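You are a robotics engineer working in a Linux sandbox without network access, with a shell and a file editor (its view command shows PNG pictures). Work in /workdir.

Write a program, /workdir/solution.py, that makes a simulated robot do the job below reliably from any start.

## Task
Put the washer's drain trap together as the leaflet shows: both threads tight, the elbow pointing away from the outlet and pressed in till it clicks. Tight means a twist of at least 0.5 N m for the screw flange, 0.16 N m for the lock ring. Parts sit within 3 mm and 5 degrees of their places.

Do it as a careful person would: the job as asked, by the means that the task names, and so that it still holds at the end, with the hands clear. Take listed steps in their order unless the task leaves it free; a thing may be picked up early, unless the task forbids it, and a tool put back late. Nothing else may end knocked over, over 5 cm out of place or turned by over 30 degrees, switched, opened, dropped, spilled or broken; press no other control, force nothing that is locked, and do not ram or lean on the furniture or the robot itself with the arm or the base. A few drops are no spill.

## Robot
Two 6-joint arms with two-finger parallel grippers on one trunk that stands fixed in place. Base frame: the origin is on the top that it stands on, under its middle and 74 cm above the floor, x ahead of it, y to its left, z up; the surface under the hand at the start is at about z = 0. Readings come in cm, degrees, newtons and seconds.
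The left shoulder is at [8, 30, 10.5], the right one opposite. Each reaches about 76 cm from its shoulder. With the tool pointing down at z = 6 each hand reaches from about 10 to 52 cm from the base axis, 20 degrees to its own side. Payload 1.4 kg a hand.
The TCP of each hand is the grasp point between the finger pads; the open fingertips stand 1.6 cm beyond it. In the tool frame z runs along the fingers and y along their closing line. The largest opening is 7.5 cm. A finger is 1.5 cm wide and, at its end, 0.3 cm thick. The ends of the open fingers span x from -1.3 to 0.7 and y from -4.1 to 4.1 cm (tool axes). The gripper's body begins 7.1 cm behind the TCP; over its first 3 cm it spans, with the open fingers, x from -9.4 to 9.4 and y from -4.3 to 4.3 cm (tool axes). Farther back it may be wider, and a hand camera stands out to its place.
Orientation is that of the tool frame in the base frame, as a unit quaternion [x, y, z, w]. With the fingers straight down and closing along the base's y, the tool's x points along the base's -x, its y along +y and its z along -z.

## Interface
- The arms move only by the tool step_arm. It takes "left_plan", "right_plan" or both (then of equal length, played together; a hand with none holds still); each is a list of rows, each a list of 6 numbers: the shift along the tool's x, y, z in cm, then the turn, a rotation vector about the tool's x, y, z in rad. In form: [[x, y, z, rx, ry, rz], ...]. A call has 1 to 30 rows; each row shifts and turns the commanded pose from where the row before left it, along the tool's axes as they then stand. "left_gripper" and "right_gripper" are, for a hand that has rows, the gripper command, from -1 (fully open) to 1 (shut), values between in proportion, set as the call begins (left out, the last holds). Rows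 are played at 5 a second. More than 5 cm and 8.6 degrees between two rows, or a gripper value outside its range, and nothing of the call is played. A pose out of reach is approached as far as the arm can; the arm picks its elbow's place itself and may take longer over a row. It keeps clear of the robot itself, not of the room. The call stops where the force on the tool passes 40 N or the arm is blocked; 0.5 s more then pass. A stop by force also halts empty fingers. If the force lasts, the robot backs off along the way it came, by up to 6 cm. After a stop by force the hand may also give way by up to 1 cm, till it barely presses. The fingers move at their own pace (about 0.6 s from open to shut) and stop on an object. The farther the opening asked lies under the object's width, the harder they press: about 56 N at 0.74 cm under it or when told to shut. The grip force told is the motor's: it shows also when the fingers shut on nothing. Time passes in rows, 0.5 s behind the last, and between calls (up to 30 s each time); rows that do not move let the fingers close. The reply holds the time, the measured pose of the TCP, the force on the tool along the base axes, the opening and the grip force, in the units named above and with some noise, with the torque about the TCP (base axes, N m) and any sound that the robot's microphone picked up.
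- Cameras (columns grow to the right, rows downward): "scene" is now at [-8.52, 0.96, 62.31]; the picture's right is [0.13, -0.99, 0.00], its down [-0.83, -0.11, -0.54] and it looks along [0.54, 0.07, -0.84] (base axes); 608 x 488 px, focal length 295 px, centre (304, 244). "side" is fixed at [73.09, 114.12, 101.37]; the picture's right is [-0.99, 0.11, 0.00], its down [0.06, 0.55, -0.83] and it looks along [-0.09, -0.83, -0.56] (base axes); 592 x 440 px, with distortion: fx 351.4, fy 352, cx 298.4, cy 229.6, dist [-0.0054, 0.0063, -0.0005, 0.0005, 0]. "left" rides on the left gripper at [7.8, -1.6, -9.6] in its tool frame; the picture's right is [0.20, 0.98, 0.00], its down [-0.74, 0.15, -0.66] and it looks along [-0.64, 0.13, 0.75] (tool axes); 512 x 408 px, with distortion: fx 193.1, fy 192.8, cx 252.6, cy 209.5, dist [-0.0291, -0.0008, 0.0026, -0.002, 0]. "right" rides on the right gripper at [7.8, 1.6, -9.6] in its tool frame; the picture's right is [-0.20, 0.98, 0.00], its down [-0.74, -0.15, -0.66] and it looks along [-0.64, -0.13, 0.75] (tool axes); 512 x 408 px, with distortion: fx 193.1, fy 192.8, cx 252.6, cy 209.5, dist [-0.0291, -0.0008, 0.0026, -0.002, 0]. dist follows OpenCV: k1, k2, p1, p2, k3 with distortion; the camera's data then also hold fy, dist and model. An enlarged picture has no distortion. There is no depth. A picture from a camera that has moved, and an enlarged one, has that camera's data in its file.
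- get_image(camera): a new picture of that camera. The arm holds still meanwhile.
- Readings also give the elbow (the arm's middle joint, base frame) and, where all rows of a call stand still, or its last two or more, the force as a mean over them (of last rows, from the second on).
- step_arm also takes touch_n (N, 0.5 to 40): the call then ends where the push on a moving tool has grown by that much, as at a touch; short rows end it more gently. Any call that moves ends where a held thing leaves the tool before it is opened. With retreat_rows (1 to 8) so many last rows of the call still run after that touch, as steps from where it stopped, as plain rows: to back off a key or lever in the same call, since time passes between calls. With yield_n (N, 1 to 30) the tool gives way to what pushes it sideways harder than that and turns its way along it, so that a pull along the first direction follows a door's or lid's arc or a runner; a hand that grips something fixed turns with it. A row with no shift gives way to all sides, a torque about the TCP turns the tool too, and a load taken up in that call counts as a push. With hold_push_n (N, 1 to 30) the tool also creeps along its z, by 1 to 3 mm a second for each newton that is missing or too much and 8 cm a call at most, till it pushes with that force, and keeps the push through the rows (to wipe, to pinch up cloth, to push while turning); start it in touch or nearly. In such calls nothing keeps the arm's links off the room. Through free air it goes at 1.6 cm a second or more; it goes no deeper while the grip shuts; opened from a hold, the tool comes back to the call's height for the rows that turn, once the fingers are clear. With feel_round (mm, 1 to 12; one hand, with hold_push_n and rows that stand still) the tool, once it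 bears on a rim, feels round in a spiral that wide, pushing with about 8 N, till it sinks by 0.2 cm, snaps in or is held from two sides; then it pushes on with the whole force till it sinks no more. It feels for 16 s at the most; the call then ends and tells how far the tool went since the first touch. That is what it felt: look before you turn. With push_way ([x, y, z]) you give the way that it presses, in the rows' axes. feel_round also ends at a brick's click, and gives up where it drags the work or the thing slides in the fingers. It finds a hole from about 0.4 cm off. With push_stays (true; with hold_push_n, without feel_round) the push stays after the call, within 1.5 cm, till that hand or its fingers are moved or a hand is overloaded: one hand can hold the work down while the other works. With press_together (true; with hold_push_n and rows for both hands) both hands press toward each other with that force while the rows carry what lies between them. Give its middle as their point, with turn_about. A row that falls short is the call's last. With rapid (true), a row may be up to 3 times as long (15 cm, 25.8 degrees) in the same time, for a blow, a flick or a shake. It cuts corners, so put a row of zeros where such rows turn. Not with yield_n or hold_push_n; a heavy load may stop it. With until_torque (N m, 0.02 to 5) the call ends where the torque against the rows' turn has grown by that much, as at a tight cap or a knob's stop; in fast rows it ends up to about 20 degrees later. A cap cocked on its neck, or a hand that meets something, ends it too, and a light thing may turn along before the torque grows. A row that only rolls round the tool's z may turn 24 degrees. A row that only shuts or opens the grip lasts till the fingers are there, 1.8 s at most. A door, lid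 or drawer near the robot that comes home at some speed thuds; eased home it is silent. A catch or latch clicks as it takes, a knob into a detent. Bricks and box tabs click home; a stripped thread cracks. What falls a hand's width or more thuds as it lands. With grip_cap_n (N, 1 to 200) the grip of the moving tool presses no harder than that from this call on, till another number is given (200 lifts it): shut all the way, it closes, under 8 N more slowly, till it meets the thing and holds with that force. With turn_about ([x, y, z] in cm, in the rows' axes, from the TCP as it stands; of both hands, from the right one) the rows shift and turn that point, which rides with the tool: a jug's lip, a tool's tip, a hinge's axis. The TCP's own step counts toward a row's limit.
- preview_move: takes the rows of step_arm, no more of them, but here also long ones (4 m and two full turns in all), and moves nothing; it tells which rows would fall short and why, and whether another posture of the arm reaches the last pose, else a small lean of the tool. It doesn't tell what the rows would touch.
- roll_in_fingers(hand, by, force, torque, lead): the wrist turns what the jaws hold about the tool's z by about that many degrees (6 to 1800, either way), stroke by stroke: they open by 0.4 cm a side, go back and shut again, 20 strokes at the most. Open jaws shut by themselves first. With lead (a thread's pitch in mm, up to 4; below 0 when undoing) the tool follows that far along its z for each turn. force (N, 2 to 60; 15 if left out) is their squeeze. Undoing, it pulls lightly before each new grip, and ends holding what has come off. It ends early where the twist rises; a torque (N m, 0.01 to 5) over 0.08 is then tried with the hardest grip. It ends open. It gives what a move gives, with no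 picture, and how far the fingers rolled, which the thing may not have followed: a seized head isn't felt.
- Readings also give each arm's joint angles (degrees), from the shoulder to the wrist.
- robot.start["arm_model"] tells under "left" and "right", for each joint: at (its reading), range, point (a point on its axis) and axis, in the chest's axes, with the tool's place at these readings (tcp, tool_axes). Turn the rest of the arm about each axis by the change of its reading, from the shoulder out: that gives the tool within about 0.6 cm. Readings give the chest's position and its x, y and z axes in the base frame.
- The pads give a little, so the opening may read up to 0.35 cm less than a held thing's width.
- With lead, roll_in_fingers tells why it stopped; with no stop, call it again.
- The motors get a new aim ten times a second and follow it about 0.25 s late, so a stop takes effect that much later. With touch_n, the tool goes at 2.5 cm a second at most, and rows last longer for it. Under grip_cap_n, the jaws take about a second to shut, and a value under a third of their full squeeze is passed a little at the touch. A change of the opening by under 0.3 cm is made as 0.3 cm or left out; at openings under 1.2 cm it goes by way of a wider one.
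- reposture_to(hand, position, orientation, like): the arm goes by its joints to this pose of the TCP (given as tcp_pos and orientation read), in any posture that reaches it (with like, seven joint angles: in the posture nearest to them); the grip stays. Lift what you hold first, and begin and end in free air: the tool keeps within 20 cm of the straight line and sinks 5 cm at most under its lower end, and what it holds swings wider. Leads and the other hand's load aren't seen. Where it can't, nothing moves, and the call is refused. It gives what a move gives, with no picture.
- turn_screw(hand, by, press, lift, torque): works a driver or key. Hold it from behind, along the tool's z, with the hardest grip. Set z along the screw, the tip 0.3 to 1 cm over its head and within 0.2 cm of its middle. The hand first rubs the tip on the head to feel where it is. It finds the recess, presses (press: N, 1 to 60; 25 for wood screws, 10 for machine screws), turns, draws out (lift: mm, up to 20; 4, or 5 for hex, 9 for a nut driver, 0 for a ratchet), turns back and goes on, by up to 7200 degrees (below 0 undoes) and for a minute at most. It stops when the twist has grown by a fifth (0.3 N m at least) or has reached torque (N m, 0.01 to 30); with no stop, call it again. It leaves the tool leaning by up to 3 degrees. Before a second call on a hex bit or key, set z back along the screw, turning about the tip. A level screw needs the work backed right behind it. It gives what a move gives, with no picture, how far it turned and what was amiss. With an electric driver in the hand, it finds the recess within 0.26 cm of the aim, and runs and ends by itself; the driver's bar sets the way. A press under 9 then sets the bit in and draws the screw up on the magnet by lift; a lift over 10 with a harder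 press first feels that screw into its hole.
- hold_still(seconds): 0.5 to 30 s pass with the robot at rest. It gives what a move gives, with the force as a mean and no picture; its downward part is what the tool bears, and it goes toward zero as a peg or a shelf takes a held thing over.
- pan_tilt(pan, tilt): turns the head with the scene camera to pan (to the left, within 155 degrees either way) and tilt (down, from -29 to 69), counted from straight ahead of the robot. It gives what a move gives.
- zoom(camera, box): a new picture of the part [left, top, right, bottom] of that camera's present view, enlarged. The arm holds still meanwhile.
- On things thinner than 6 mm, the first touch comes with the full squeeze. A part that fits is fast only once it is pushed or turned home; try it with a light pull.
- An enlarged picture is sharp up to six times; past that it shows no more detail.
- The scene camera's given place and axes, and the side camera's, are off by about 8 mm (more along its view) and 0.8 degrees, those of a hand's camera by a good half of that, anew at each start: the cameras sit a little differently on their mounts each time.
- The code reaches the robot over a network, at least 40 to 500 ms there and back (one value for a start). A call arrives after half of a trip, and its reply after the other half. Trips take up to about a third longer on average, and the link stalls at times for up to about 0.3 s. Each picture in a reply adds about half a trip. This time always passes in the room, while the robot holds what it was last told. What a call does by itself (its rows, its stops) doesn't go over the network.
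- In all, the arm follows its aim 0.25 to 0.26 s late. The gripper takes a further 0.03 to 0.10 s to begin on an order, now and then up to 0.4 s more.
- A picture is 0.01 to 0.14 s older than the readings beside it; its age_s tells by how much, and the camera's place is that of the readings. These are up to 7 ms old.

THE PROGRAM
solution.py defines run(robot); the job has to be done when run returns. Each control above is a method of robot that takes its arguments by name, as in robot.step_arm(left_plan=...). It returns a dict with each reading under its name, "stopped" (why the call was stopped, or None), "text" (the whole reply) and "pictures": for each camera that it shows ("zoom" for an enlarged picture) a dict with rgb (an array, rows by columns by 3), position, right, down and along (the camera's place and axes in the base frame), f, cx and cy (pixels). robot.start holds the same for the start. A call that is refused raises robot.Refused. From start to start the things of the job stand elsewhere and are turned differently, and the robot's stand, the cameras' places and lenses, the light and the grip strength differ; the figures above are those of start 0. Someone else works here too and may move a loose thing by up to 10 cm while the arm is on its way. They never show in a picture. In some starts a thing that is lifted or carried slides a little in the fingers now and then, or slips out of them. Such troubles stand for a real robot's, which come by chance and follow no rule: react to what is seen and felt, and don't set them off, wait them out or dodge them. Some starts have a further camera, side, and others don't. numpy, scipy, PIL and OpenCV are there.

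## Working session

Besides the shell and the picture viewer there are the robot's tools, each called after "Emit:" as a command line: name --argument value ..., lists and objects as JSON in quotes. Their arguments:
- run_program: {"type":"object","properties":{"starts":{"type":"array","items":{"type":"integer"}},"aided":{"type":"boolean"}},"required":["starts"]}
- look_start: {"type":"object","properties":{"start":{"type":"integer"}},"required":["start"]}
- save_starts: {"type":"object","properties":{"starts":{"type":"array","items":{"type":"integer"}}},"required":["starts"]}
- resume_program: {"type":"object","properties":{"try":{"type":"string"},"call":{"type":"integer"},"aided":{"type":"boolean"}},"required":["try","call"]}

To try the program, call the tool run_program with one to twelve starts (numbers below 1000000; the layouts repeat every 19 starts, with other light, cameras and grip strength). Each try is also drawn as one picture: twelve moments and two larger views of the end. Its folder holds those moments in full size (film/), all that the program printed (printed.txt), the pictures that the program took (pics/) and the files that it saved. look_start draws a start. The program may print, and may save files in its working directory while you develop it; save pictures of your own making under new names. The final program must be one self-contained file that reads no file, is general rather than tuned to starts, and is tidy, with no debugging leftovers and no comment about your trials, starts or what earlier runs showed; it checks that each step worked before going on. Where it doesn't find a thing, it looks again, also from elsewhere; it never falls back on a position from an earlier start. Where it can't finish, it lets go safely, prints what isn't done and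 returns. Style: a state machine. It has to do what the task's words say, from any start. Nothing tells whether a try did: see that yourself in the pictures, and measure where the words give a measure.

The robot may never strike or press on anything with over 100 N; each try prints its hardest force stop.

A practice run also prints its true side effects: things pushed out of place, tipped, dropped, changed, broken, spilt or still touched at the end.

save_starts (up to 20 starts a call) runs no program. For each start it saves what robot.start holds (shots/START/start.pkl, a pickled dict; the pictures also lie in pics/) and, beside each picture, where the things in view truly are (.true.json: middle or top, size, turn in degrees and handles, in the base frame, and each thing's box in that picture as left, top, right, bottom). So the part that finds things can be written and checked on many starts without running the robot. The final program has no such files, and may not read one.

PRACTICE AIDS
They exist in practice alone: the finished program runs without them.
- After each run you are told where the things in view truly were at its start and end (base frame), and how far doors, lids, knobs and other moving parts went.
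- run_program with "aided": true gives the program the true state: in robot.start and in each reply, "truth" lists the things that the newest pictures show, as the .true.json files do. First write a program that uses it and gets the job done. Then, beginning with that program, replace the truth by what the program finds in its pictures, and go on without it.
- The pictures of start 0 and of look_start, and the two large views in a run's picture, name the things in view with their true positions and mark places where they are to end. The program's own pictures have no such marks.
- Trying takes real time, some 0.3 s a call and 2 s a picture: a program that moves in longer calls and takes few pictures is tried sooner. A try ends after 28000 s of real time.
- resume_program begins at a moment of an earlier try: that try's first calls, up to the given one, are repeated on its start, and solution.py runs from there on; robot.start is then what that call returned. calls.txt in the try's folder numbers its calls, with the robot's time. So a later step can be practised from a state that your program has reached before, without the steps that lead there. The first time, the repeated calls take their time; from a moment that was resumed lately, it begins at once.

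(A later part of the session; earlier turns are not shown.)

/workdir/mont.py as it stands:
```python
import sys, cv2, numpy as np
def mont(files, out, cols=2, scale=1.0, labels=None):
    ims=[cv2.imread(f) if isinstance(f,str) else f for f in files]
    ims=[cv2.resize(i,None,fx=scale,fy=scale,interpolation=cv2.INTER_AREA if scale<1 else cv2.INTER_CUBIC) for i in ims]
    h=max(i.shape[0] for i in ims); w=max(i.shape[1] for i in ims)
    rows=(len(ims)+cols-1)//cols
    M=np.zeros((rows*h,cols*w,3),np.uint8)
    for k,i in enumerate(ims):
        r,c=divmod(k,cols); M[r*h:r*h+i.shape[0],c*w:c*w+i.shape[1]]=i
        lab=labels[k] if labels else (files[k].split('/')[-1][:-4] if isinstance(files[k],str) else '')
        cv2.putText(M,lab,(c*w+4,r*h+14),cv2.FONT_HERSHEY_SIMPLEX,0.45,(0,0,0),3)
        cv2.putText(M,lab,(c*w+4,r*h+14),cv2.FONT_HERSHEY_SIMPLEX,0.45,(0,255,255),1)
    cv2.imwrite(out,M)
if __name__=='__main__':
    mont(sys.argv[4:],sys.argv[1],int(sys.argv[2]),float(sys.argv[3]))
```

View /workdir/tmp/a.png

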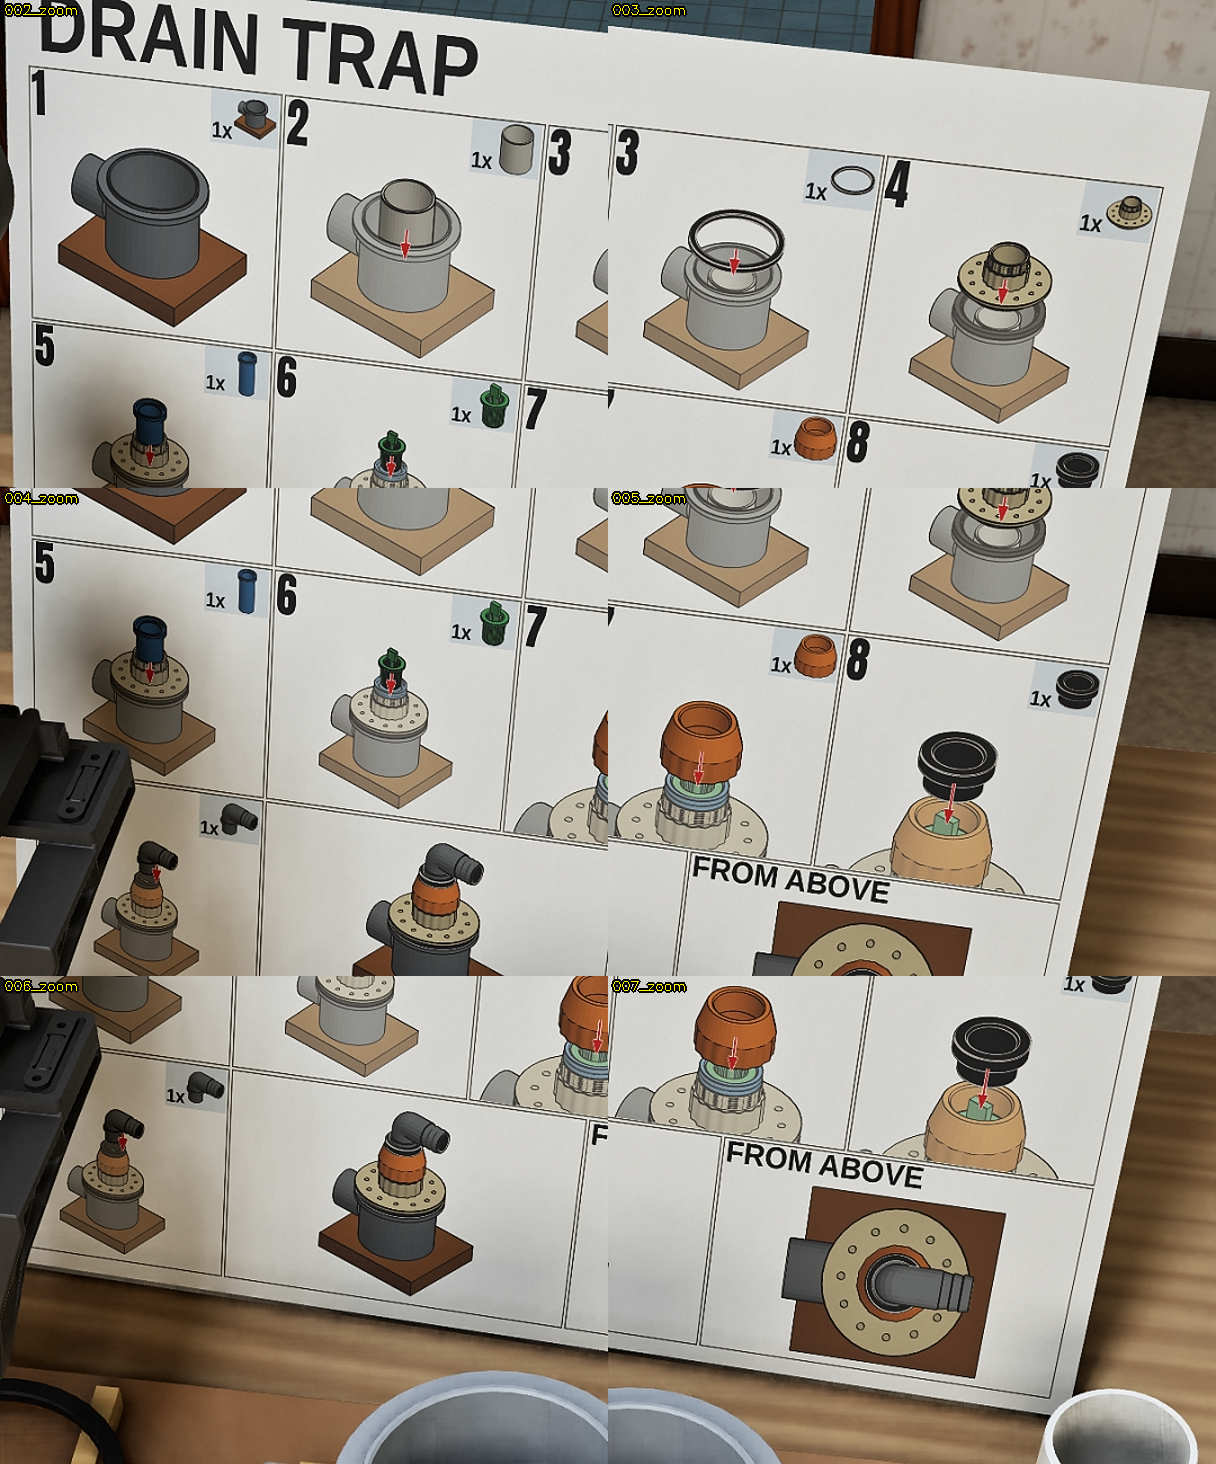

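View /workdir/tmp/b.png

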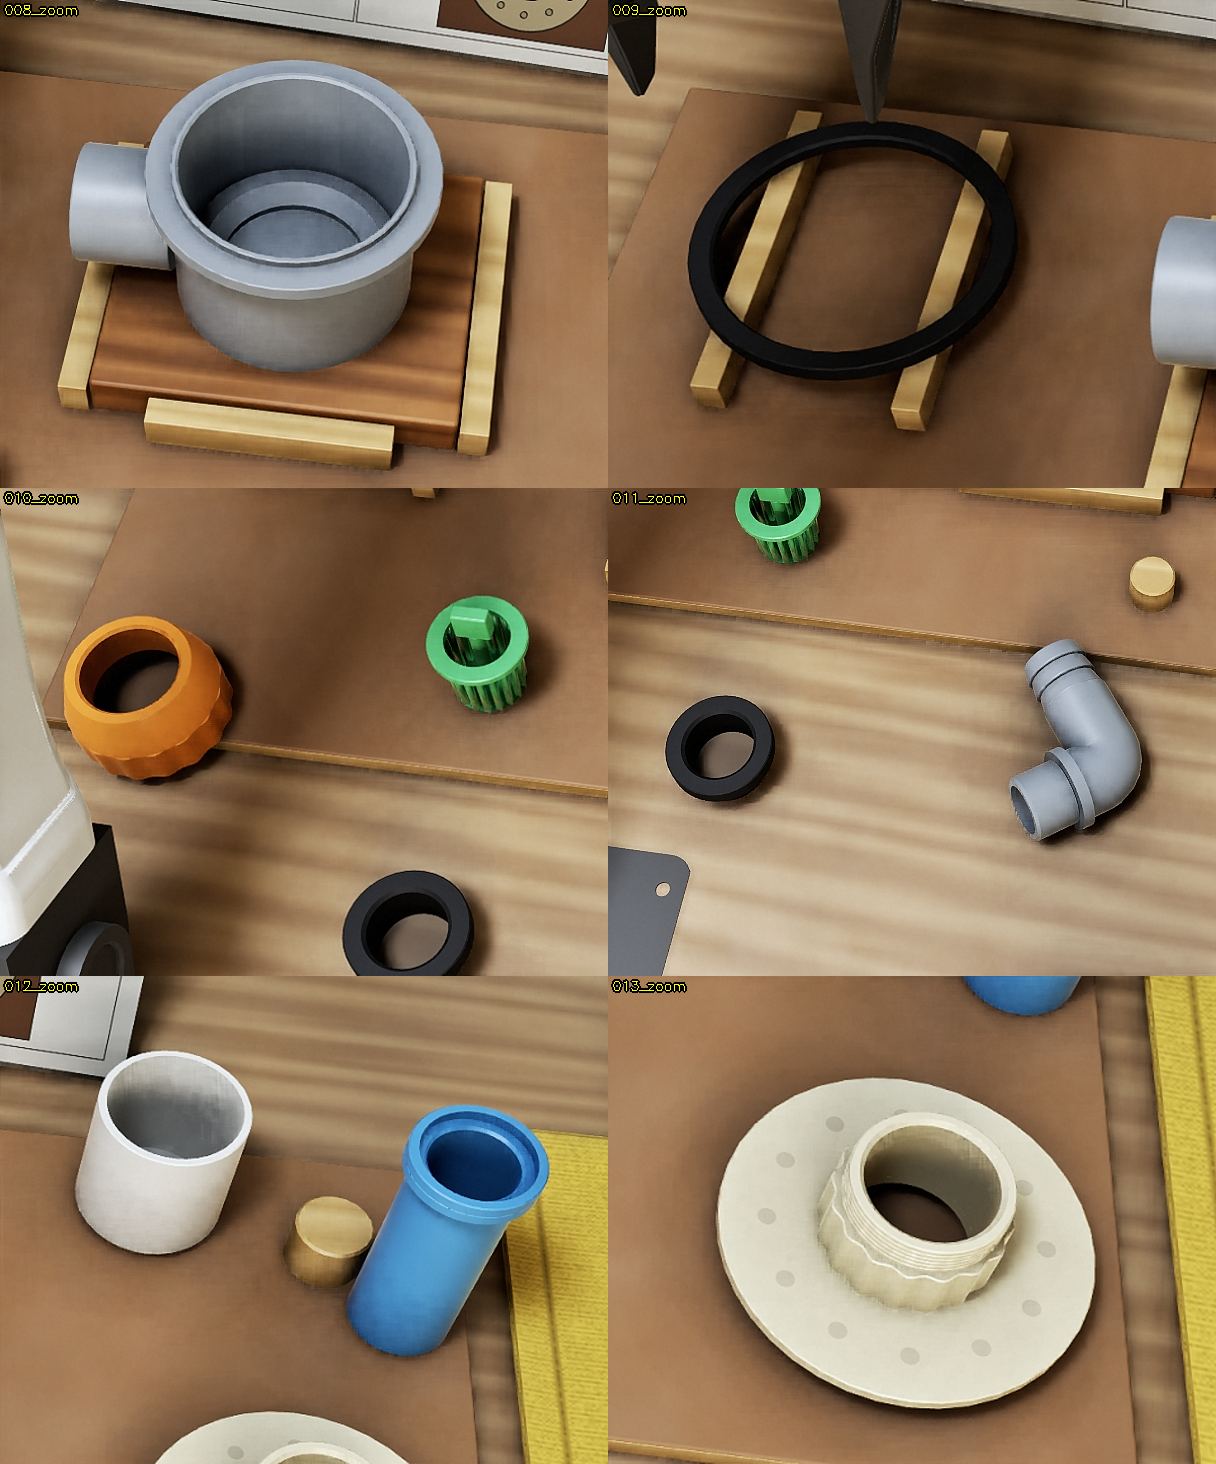

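View /workdir/tmp/c.png

```text
The path /workdir/tmp/c.png does not exist. Please provide a valid path.
```

```bash
cd /workdir; cat > tmp/l.py <<'EOF'
import json,pickle,cv2,sys
sys.path.insert(0,'.')
from mont import mont
ims=[]
ab={'flange gasket':'gas','hose elbow':'elb','lint basket':'bas','lock ring':'rin','odour pipe':'pip','rubber bush':'bus','screw flange':'fla','trap board':'boa','trap leaflet':'lea','trap pot':'pot','water seal cup':'cup'}
for s in range(19):
    d=pickle.load(open(f'shots/{s}/start.pkl','rb'))
    T={}
    for c in d['pictures']:
        for t in json.load(open(f'shots/{s}/pics/000_{c}.true.json'))['things']: T[t['name']]=t
    print('S',s,len(d['pictures']),d.get('head pan, tilt'),d['pictures']['scene']['position'],round(d['pictures']['scene']['f']),d['pictures']['scene']['rgb'].shape[:2],d['pictures']['left']['rgb'].shape[:2],round(d['pictures']['left']['f']))
    o=''
    for n in sorted(T):
        t=T[n]
        if n in ab and ab[n] not in('lea',): o+=' %s %g,%g,%g'%(ab[n],*t['centre'])+(' t%d'%t['tilt'] if t['tilt'] else '')+(' y%d'%t['yaw'] if ab[n] in('pot','elb') else '')+';'
    print(o,[n for n in T if n not in ab and 'shirt' not in n])
    ims.append(cv2.cvtColor(d['pictures']['scene']['rgb'],cv2.COLOR_RGB2BGR))
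mont(ims[1:10],'tmp/a.png',3,1,[str(i) for i in range(1,10)])
mont(ims[10:19],'tmp/b.png',3,1,[str(i) for i in range(10,19)])
EOF
python3 tmp/l.py
```

```text
S 0 4 [7.3, 57.2] [-8.52  0.96 62.31] 295 (488, 608) (408, 512) 193
 gas 40,28,2.4; elb 16.3,5,1.7 t97 y36; bas 25,19.5,3.6; rin 21.9,32.3,2.6; pip 40.5,-20.3,5.6; bus 13.9,19.7,1.1; fla 28.5,-15.8,3.3; boa 34.5,7,1.5; pot 36.5,7.6,5.5 y-90; cup 44.9,-10.6,3.7; []
S 1 4 [3.1, 60.0] [-8.82  0.38 61.95] 261 (488, 608) (408, 512) 193
 gas 40,18,2.4; elb 18.2,-8,1.6 t80 y113; bas 15,6.8,2.7; rin 22.7,21.5,2.6; pip 41.3,-31.1,5.6; bus 11.1,-0.9,1.1; fla 28.5,-25.8,3.3; boa 34.5,-3,1.5; pot 36.5,-2.4,5.5 y-90; cup 44.3,-20.8,3.7; ['clothes tray']
S 2 4 [-3.7, 57.5] [-8.51 -0.48 62.26] 291 (488, 608) (408, 512) 193
 gas 40,18,2.4; elb 15.6,-13.4,1.7 t97 y-74; bas 22.8,9.2,3.6; rin 26.5,25.1,2.6; pip 43,-27.5,5.6; bus 17.8,-3,1.1; fla 28.5,-25.8,3.3; boa 34.5,-3,1.5; pot 36.5,-2.4,5.5 y-90; cup 39.3,-16.1,3.7; []
S 3 4 [6.2, 58.1] [-8.61  0.8  62.19] 234 (488, 608) (408, 512) 193
 gas 40,28,2.4; elb 15.2,-0.5,1.7 t97 y28; bas 15.8,18.5,1.8 t80; rin 19.7,34.7,2.3 t13; pip 32.4,-8.1,5.6; bus 18.2,8.7,1.1; fla 20,-15.7,3.2 t11; boa 34.5,7,1.5; pot 36.5,7.6,5.5 y-90; cup 44.7,-8.7,3.7; []
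S 4 4 None [135.41  88.77 142.54] 349 (488, 608) (408, 512) 193
 gas 40,13,2.4; elb 15.5,-15.3,1.7 t97 y100; bas 17.3,-4.3,2.7; pip 46.8,-30.3,5.6; bus 21.4,3.2,2; fla 25.3,-30.7,3.3; boa 34.5,-8,1.5; pot 36.5,-7.4,5.5 y-90; cup 45.6,-21.8,3.7; []
S 5 4 [0.1, 56.6] [-8.380e+00  2.000e-02  6.239e+01] 278 (488, 608) (408, 512) 193
 gas 40,23,2.4; elb 20.5,-4.4,2.5 t90 y107; bas 15,6.5,2.7; rin 24.6,22.8,2.6; pip 34.7,-23.4,5.6; bus 13.2,15.6,1.1; fla 21.5,-19.7,3.3; boa 34.5,2,1.5; pot 36.5,2.6,5.5 y-90; cup 39.8,-15.1,3.7; []
S 6 4 None [-20.42  34.72 129.1 ] 350 (488, 608) (408, 512) 193
 gas 40,18,2.4; elb 15.9,-9,1.7 t97 y153; bas 17.3,11.3,2.7; rin 28.7,21.6,2.6; pip 40,-25.3,5.6; bus 13,1.5,1.1; fla 28,-23.9,3.3; boa 34.5,-3,1.5; pot 36.5,-2.4,5.5 y-90; cup 45.4,-16.1,3.7; ['clothes tray']
S 7 4 None [-114.88  138.79   93.37] 670 (488, 608) (408, 512) 193
 gas 40,23,2.4; elb 15.8,-5,1.7 t97 y168; bas 15.6,3.6,2.7; rin 26.4,22.4,2.6; pip 37.4,-19.7,5.6; bus 24.5,6,2; fla 26.3,-19.4,3.3; boa 34.5,2,1.5; pot 36.5,2.6,5.5 y-90; cup 42.5,-12.5,3.7; ['clip-on peg', 'airer arm']
S 8 4 [-10.7, 61.9] [-9.18 -1.29 61.71] 273 (488, 608) (408, 512) 193
 gas 40,18,2.4; elb 24.5,-10.2,3.9 t3 y-90; bas 10.3,8.7,2.7; rin 28,23.7,2.6; pip 32.9,-25.1,5.6; bus 20.2,0.6,1.7 t27; fla 19.7,-26.3,3.1 t10; boa 34.5,-3,1.5; pot 36.5,-2.4,5.5 y-90; cup 45.8,-24,3.7; []
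S 9 4 [2.4, 51.3] [-7.77  0.35 63.12] 228 (488, 608) (408, 512) 193
 gas 40,28,2.4; elb 14.8,2.6,1.7 t97 y170; bas 15.4,22,1.8 t81; rin 20.1,33,2.4 t15; pip 38.7,-18.4,5.6; bus 13.5,11.8,1.1; fla 23.9,-14.5,3.3; boa 34.5,7,1.5; pot 36.5,7.6,5.5 y-90; cup 41.3,-8.2,3.7; []
S 10 4 [-3.2, 59.0] [-8.69 -0.41 62.08] 242 (488, 608) (408, 512) 193
 gas 40,18,2.4; elb 15.9,-11.9,1.7 t97 y-113; bas 14.6,-1.5,2.7; rin 25.8,24,2.6; pip 38.7,-27.5,5.6; bus 24.1,10.9,2; fla 25,-25.3,3.3; boa 34.5,-3,1.5; pot 36.5,-2.4,5.5 y-90; cup 40.3,-18.4,3.7; ['clothes tray']
S 11 4 [-13.0, 61.5] [-9.2  -1.57 61.76] 254 (488, 608) (408, 512) 193
 gas 40,18,2.4; elb 17.6,-12.1,1.9 t97 y175; bas 12.7,-3,2.7; rin 24.9,19.2,2.6; pip 42.9,-27.4,5.6; bus 24.5,1,2; fla 29.7,-24.8,3.3; boa 34.5,-3,1.5; pot 36.5,-2.4,5.5 y-90; cup 42.5,-17.5,3.7; []
S 12 4 None [-114.92  156.86   89.56] 670 (488, 608) (408, 512) 193
 gas 35,18,2.4; elb 18.5,-13.1,2.6 t97 y141; bas 16.7,-0.1,3.6; rin 15,24.3,2.4 t15; pip 42.8,-30.2,5.6; bus 7.8,8.6,1.1; fla 23.5,-25.8,3.3; boa 29.5,-3,1.5; pot 31.5,-2.4,5.5 y-90; cup 36,-21.2,3.7; ['airer arm', 'clip-on peg']
S 13 4 [-28.5, 58.6] [-9.53 -3.52 62.12] 239 (488, 608) (408, 512) 193
 gas 40,8,2.4; elb 15.8,-19.9,1.7 t97 y-99; bas 16.4,-0.5,2.7; rin 29.4,13.4,2.6; pip 40.3,-35.1,5.6; bus 22.7,-10.8,2; fla 19.8,-33.5,3.1 t10; boa 34.5,-13,1.5; pot 36.5,-12.4,5.5 y-90; cup 44.6,-26.9,3.7; []
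S 14 4 None [120.25  98.67 145.3 ] 341 (488, 608) (408, 512) 193
 gas 35,28,2.4; elb 19.5,-0.2,3.9 t3 y-90; bas 7.3,15.1,2.7; rin 22.8,34.5,2.6; pip 42.5,-20.3,5.6; bus 9.7,7.7,1.1; fla 23.5,-15.8,3.3; boa 29.5,7,1.5; pot 31.5,7.6,5.5 y-90; cup 39.6,-7.2,3.7; ['clothes tray']
S 15 4 [-8.7, 60.8] [-8.99 -1.08 61.85] 263 (488, 608) (408, 512) 193
 gas 40,18,2.4; elb 19.5,-17.8,2.3 t121 y-115; bas 12.1,12.1,2.7; rin 22.1,17.6,2.6; pip 47,-25.8,5.6; bus 13.3,-1.6,1.1; fla 32.2,-21.5,3.3; boa 34.5,-3,1.5; pot 36.5,-2.4,5.5 y-90; cup 42.5,-17.5,3.7; []
S 16 4 None [-24.08  54.27  89.69] 457 (488, 608) (408, 512) 193
 gas 40,18,2.4; elb 17.3,-12.2,1.7 t97 y-70; bas 17.6,6.2,2.7; rin 22.6,16.9,2.6; pip 37.6,-28.5,5.6; bus 16.9,-1.7,1.1; fla 22.6,-25.9,3.3; boa 34.5,-3,1.5; pot 36.5,-2.4,5.5 y-90; cup 40,-18.9,3.7; []
S 17 4 [-6.5, 55.6] [-8.3  -0.87 62.53] 248 (488, 608) (408, 512) 193
 gas 40,18,2.4; elb 20.8,-11.1,2.5 t98 y-20; bas 11.1,-2.1,2.7; rin 21.9,18,2.6; pip 33.9,-19.7,5.6; bus 12.4,6.5,1.1; fla 21.3,-25.8,3.3; boa 34.5,-3,1.5; pot 36.5,-2.4,5.5 y-90; cup 37.1,-30.6,3.7; ['clothes tray']
S 18 4 [-8.6, 57.7] [-8.6  -1.12 62.25] 296 (488, 608) (408, 512) 193
 gas 40,13,2.4; elb 17.3,-12.3,1.7 t97 y82; bas 23.6,7.4,3.6; rin 25.3,15.3,2.6; pip 46.3,-26.6,5.6; bus 13,4.7,1.1; fla 23.1,-28.8,3.3; boa 34.5,-8,1.5; pot 36.5,-7.4,5.5 y-90; cup 35.3,-24.4,3.7; []
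```

View /workdir/tmp/a.png

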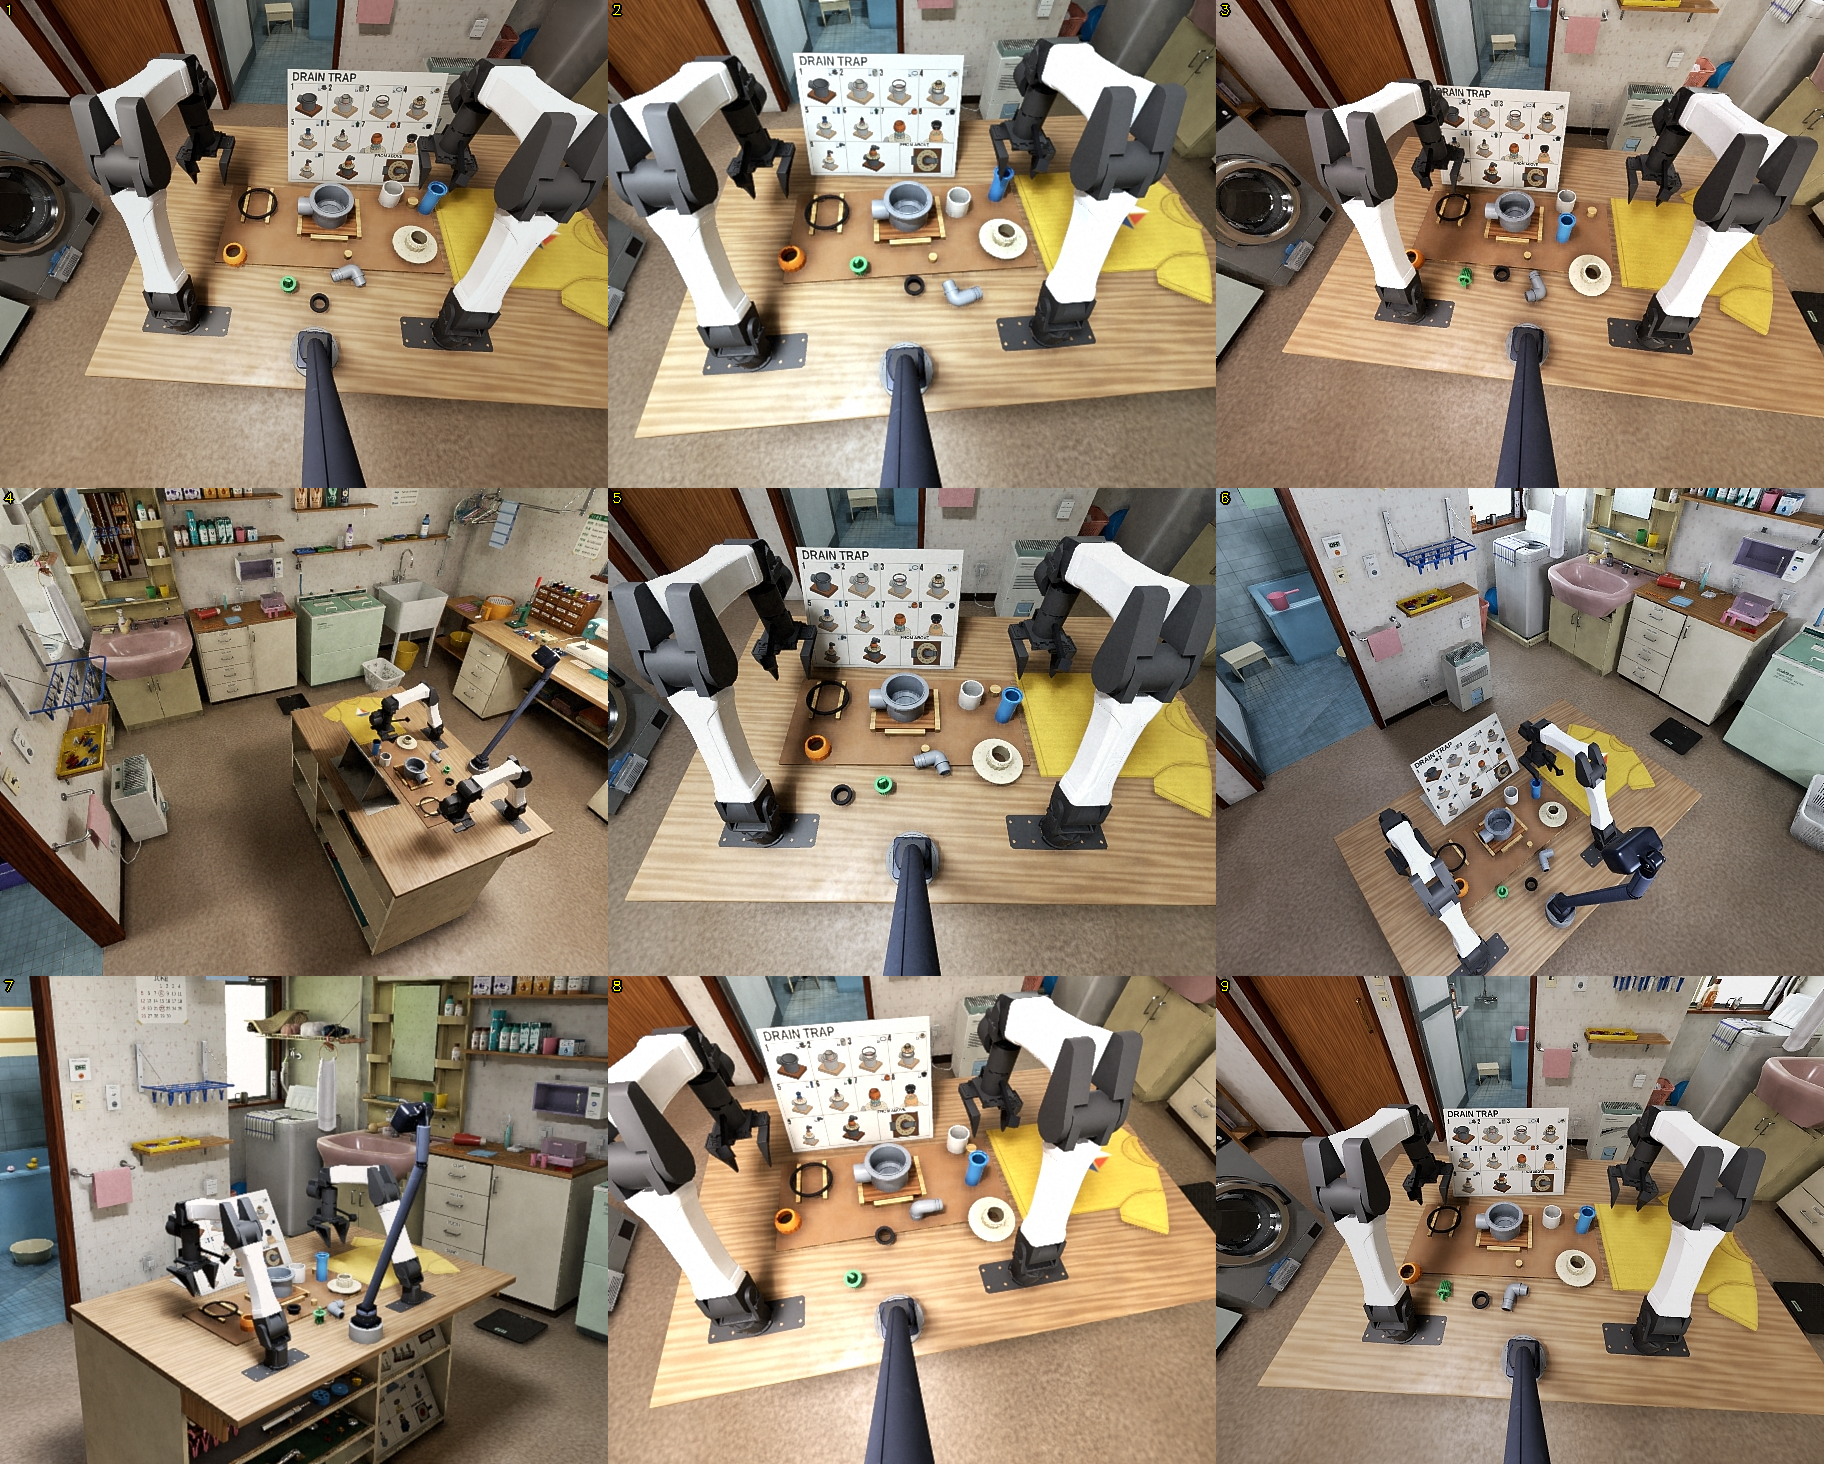

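View /workdir/tmp/b.png

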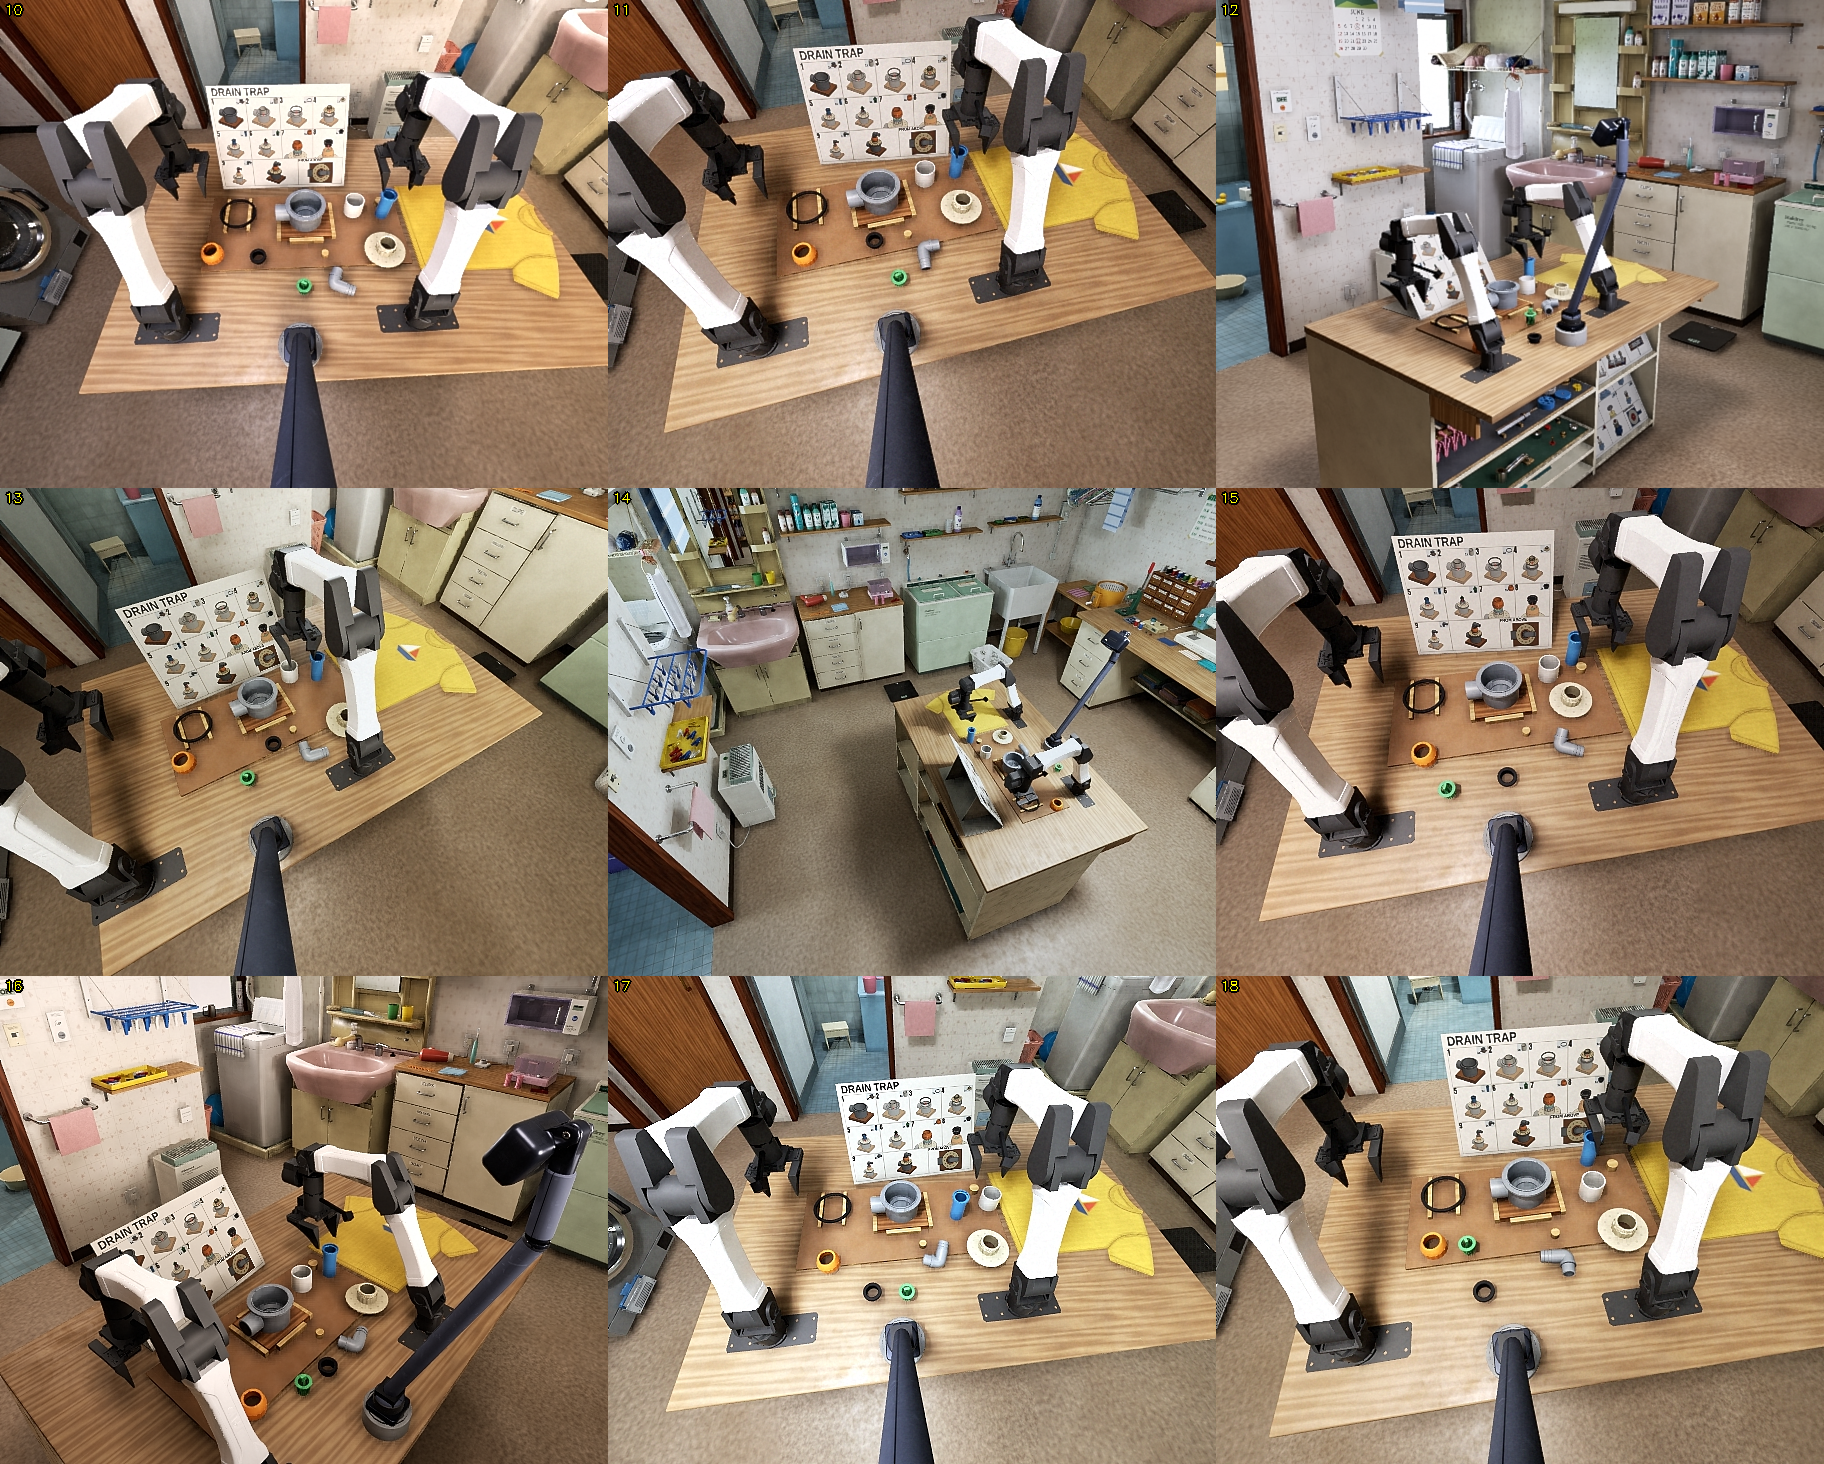

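```bash
cd /workdir
cat > solution.py <<'EOF'
import numpy as np, os, sys, time, pickle
from scipy.spatial.transform import Rotation as Rot
def run(robot):
    print(os.getcwd(), os.cpu_count(), sys.version)
    def show(tag,r):
        print(tag, r['t'], r['left_tcp_pos'], r['left_orientation'], r['left_joint angles'], r['left_wrist_force'], r['stopped'], list(r['pictures']))
    show('start',robot.start)
    Z=[0]*6
    t=time.time()
    r=robot.step_arm(left_plan=[Z]); print(r['text']); print(time.time()-t)
    for i in range(2): show('zero',robot.step_arm(left_plan=[Z]))
    for i in range(6): show('up.1',robot.step_arm(left_plan=[[0,0,-.2,0,0,0]]))
    for i in range(8): show('y.1',robot.step_arm(left_plan=[[0,.1,0,0,0,0]]))
    for i in range(8): show('-y.1',robot.step_arm(left_plan=[[0,-.1,0,0,0,0]]))
    show('hold',robot.hold_still(seconds=2))
    show('x5',robot.step_arm(left_plan=[[1,0,0,0,0,0]]*5))
    show('hold',robot.hold_still(seconds=2))
    show('-x5',robot.step_arm(left_plan=[[-1,0,0,0,0,0]]*5))
    show('hold',robot.hold_still(seconds=2))
    r=robot.preview_move(left_plan=[[0,0,-2,0,0,0]]*6); print(r)
    r=robot.step_arm(left_plan=[[0,0,-2,0,0,0]]*6); print(r['text'])
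    show('down',robot.step_arm(left_plan=[[0,0,1,0,0,0]]*2))
    t=time.time(); r=robot.get_image(camera='left'); print(r['text'], list(r), time.time()-t)
    t=time.time(); r=robot.zoom(camera='left',box=[0,0,512,408]); print(r['text'], list(r), time.time()-t, {k:(v if k!='rgb' else v.shape) for k,v in r['pictures']['zoom'].items()})
    t=time.time(); r=robot.zoom(camera='left',box=[156,100,356,300]); print(r['text'], list(r), time.time()-t, {k:(v if k!='rgb' else v.shape) for k,v in r['pictures']['zoom'].items()})
EOF
```

```text
(no output)
```

Emit:
run_program --starts '[0]' --aided true

```text
start 0: the program ran to its end; ended at 32 s after 36 calls; force stops 0; side effects: none; picture: runs/003_start0/film.png
truly, at the start (base frame, cm): water seal cup middle [44.9, -10.6, 3.7], turned 0.0 degrees; flange gasket middle [40.0, 28.0, 2.4], turned -90.0 degrees; odour pipe middle [40.5, -20.3, 5.6], turned -37.0 degrees; lint basket middle [25.0, 19.5, 3.6], turned -90.0 degrees; rubber bush middle [13.9, 19.7, 1.1], turned -38.0 degrees; screw flange middle [28.5, -15.8, 3.3], turned -90.0 degrees; lock ring middle [21.9, 32.3, 2.6], turned -96.0 degrees; hose elbow middle [16.3, 5.0, 1.7], turned 36.0 degrees; yellow t-shirt middle [35.0, -48.1, 0.2], its own corners (two of the hem, then the upper outer ends) [[51.7, -25.0, 0.2], [18.4, -25.0, 0.2], [9.8, -59.6, 0.3], [60.2, -59.6, 0.3]], the middle of its top edge [35.0, -68.4, 0.2], 100% lying open; trap pot middle [36.5, 7.6, 5.5], turned -90.0 degrees; trap board middle [34.5, 7.0, 1.5], turned -90.0 degrees; trap leaflet middle [62.7, 10.8, 13.3], turned -94.0 degrees
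truly, at the end (base frame, cm): water seal cup middle [44.9, -10.6, 3.7], turned 0.0 degrees; flange gasket middle [40.0, 28.0, 2.4], turned -90.0 degrees; odour pipe middle [40.5, -20.3, 5.6], turned -37.0 degrees; lint basket middle [25.0, 19.5, 3.6], turned -90.0 degrees; rubber bush middle [13.9, 19.7, 1.1], turned -38.0 degrees; screw flange middle [28.5, -15.8, 3.3], turned -90.0 degrees; lock ring middle [21.9, 32.3, 2.6], turned -96.0 degrees; hose elbow middle [16.3, 5.0, 1.7], turned 36.0 degrees; yellow t-shirt middle [35.0, -48.1, 0.2], its own corners (two of the hem, then the upper outer ends) [[51.7, -25.0, 0.2], [18.4, -25.0, 0.2], [9.8, -59.6, 0.3], [60.2, -59.6, 0.3]], the middle of its top edge [35.0, -68.4, 0.2], 100% lying open; trap pot middle [36.5, 7.6, 5.5], turned -90.0 degrees; trap board middle [34.5, 7.0, 1.5], turned -90.0 degrees; trap leaflet middle [62.7, 10.8, 13.3], turned -94.0 degrees
.8, 'own_corners': [[51.7, -25.0, 0.2], [18.4, -25.0, 0.2], [9.8, -59.6, 0.3], [60.2, -59.6, 0.3]], 'lies_open': 1.0, 'neck': [35.0, -68.4, 0.2]}, {'name': 'trap pot', 'centre': [36.5, 7.6, 5.5], 'size': [16.2, 13.0, 9.2], 'yaw': -90.0, 'tilt': 0, 'foot_top_z': [0.9, 10.1]}, {'name': 'trap board', 'centre': [34.5, 7.0, 1.5], 'size': [60.0, 27.0, 2.9], 'yaw': -90.0, 'tilt': 0, 'foot_top_z': [0.0, 2.9]}, {'name': 'trap leaflet', 'centre': [62.7, 10.8, 13.3], 'size': [42.0, 19.3, 26.5], 'yaw': -94.0, 'tilt': 0, 'foot_top_z': [0.0, 26.5]}], 'pictures': {}}
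t: 31.0
left_tcp_pos: [39.85, 29.62, 15.27]
left_orientation: [0.0, 1.0, -0.006, 0.004]
left_wrist_force: [-5.8, 0.5, -3.5]
left_torque: [0.0, -0.01, -0.04]
left_gripper_width: 7.5
left_grasp_force: 0.1
left_joint angles: [0.3, 25.3, 0.0, 67.1, 87.1, 89.3, 0.3]
left_elbow: [19.31, 29.88, 34.4]
left hand out of reach, approached as far as the arm can: row 2 (row 2: joint 4 at its end (1 is at the shoulder); short by 1.5 cm and 0.0 degrees)
right_tcp_pos: [39.8, -29.47, 12.17]
right_orientation: [0.003, 1.0, 0.006, -0.011]
right_wrist_force: [0.2, -0.1, 0.0]
right_torque: [-0.01, -0.01, -0.02]
right_gripper_width: 7.5
right_grasp_force: 0.1
right_joint angles: [0.4, 26.0, 0.0, 73.5, 81.8, 89.3, 0.8]
right_elbow: [19.59, -29.88, 34.2]
left joints allow a turn about the tool's z of: [120.0, -120.0]
chest position: [0.01, 0.0, 10.51]
chest axes: [[1.0, 0.0, 0.0], [0.0, 1.0, 0.0], [0.0, 0.0, 1.0]]
head pan, tilt: [7.3, 57.2]
down 32.0 [39.63, 29.63, 13.49] [0.0, 1.0, -0.005, -0.007] [0.3, 25.3, 0.0, 71.3, 84.1, 89.4, 0.3] [2.4, 0.5, 2.4] None []
taken ['stopped', 'text', 'taken', 'truth', 'pictures'] 1.0354652404785156
0.86 times; it has an f, cx and cy of its own ['stopped', 'text', '0.86 times; it has an f, cx and cy of its own', 'truth', 'pictures'] 0.8070244789123535 {'position': array([31.97, 28.03, 23.16]), 'right': array([-0.2026,  0.9792, -0.0097]), 'down': array([0.7442, 0.1604, 0.6484]), 'along': array([ 0.6366,  0.1242, -0.7612]), 'f': 167.0, 'cx': 246.8, 'cy': 215.8, 'age_s': 0.126, 'rgb': (410, 512, 3)}
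2.00 times; it has an f, cx and cy of its own ['stopped', 'text', '2.00 times; it has an f, cx and cy of its own', 'truth', 'pictures'] 0.6998214721679688 {'position': array([31.99, 28.03, 23.15]), 'right': array([-0.2026,  0.9792, -0.0099]), 'down': array([0.7434, 0.1604, 0.6493]), 'along': array([ 0.6375,  0.1242, -0.7605]), 'f': 386.7, 'cx': 247.9, 'cy': 225.7, 'age_s': 0.136, 'rgb': (410, 512, 3)}
```

```bash
cd /workdir; cat runs/002_start0/printed.txt | cut -c1-700
```

```text
cat: runs/002_start0/printed.txt: No such file or directory
```

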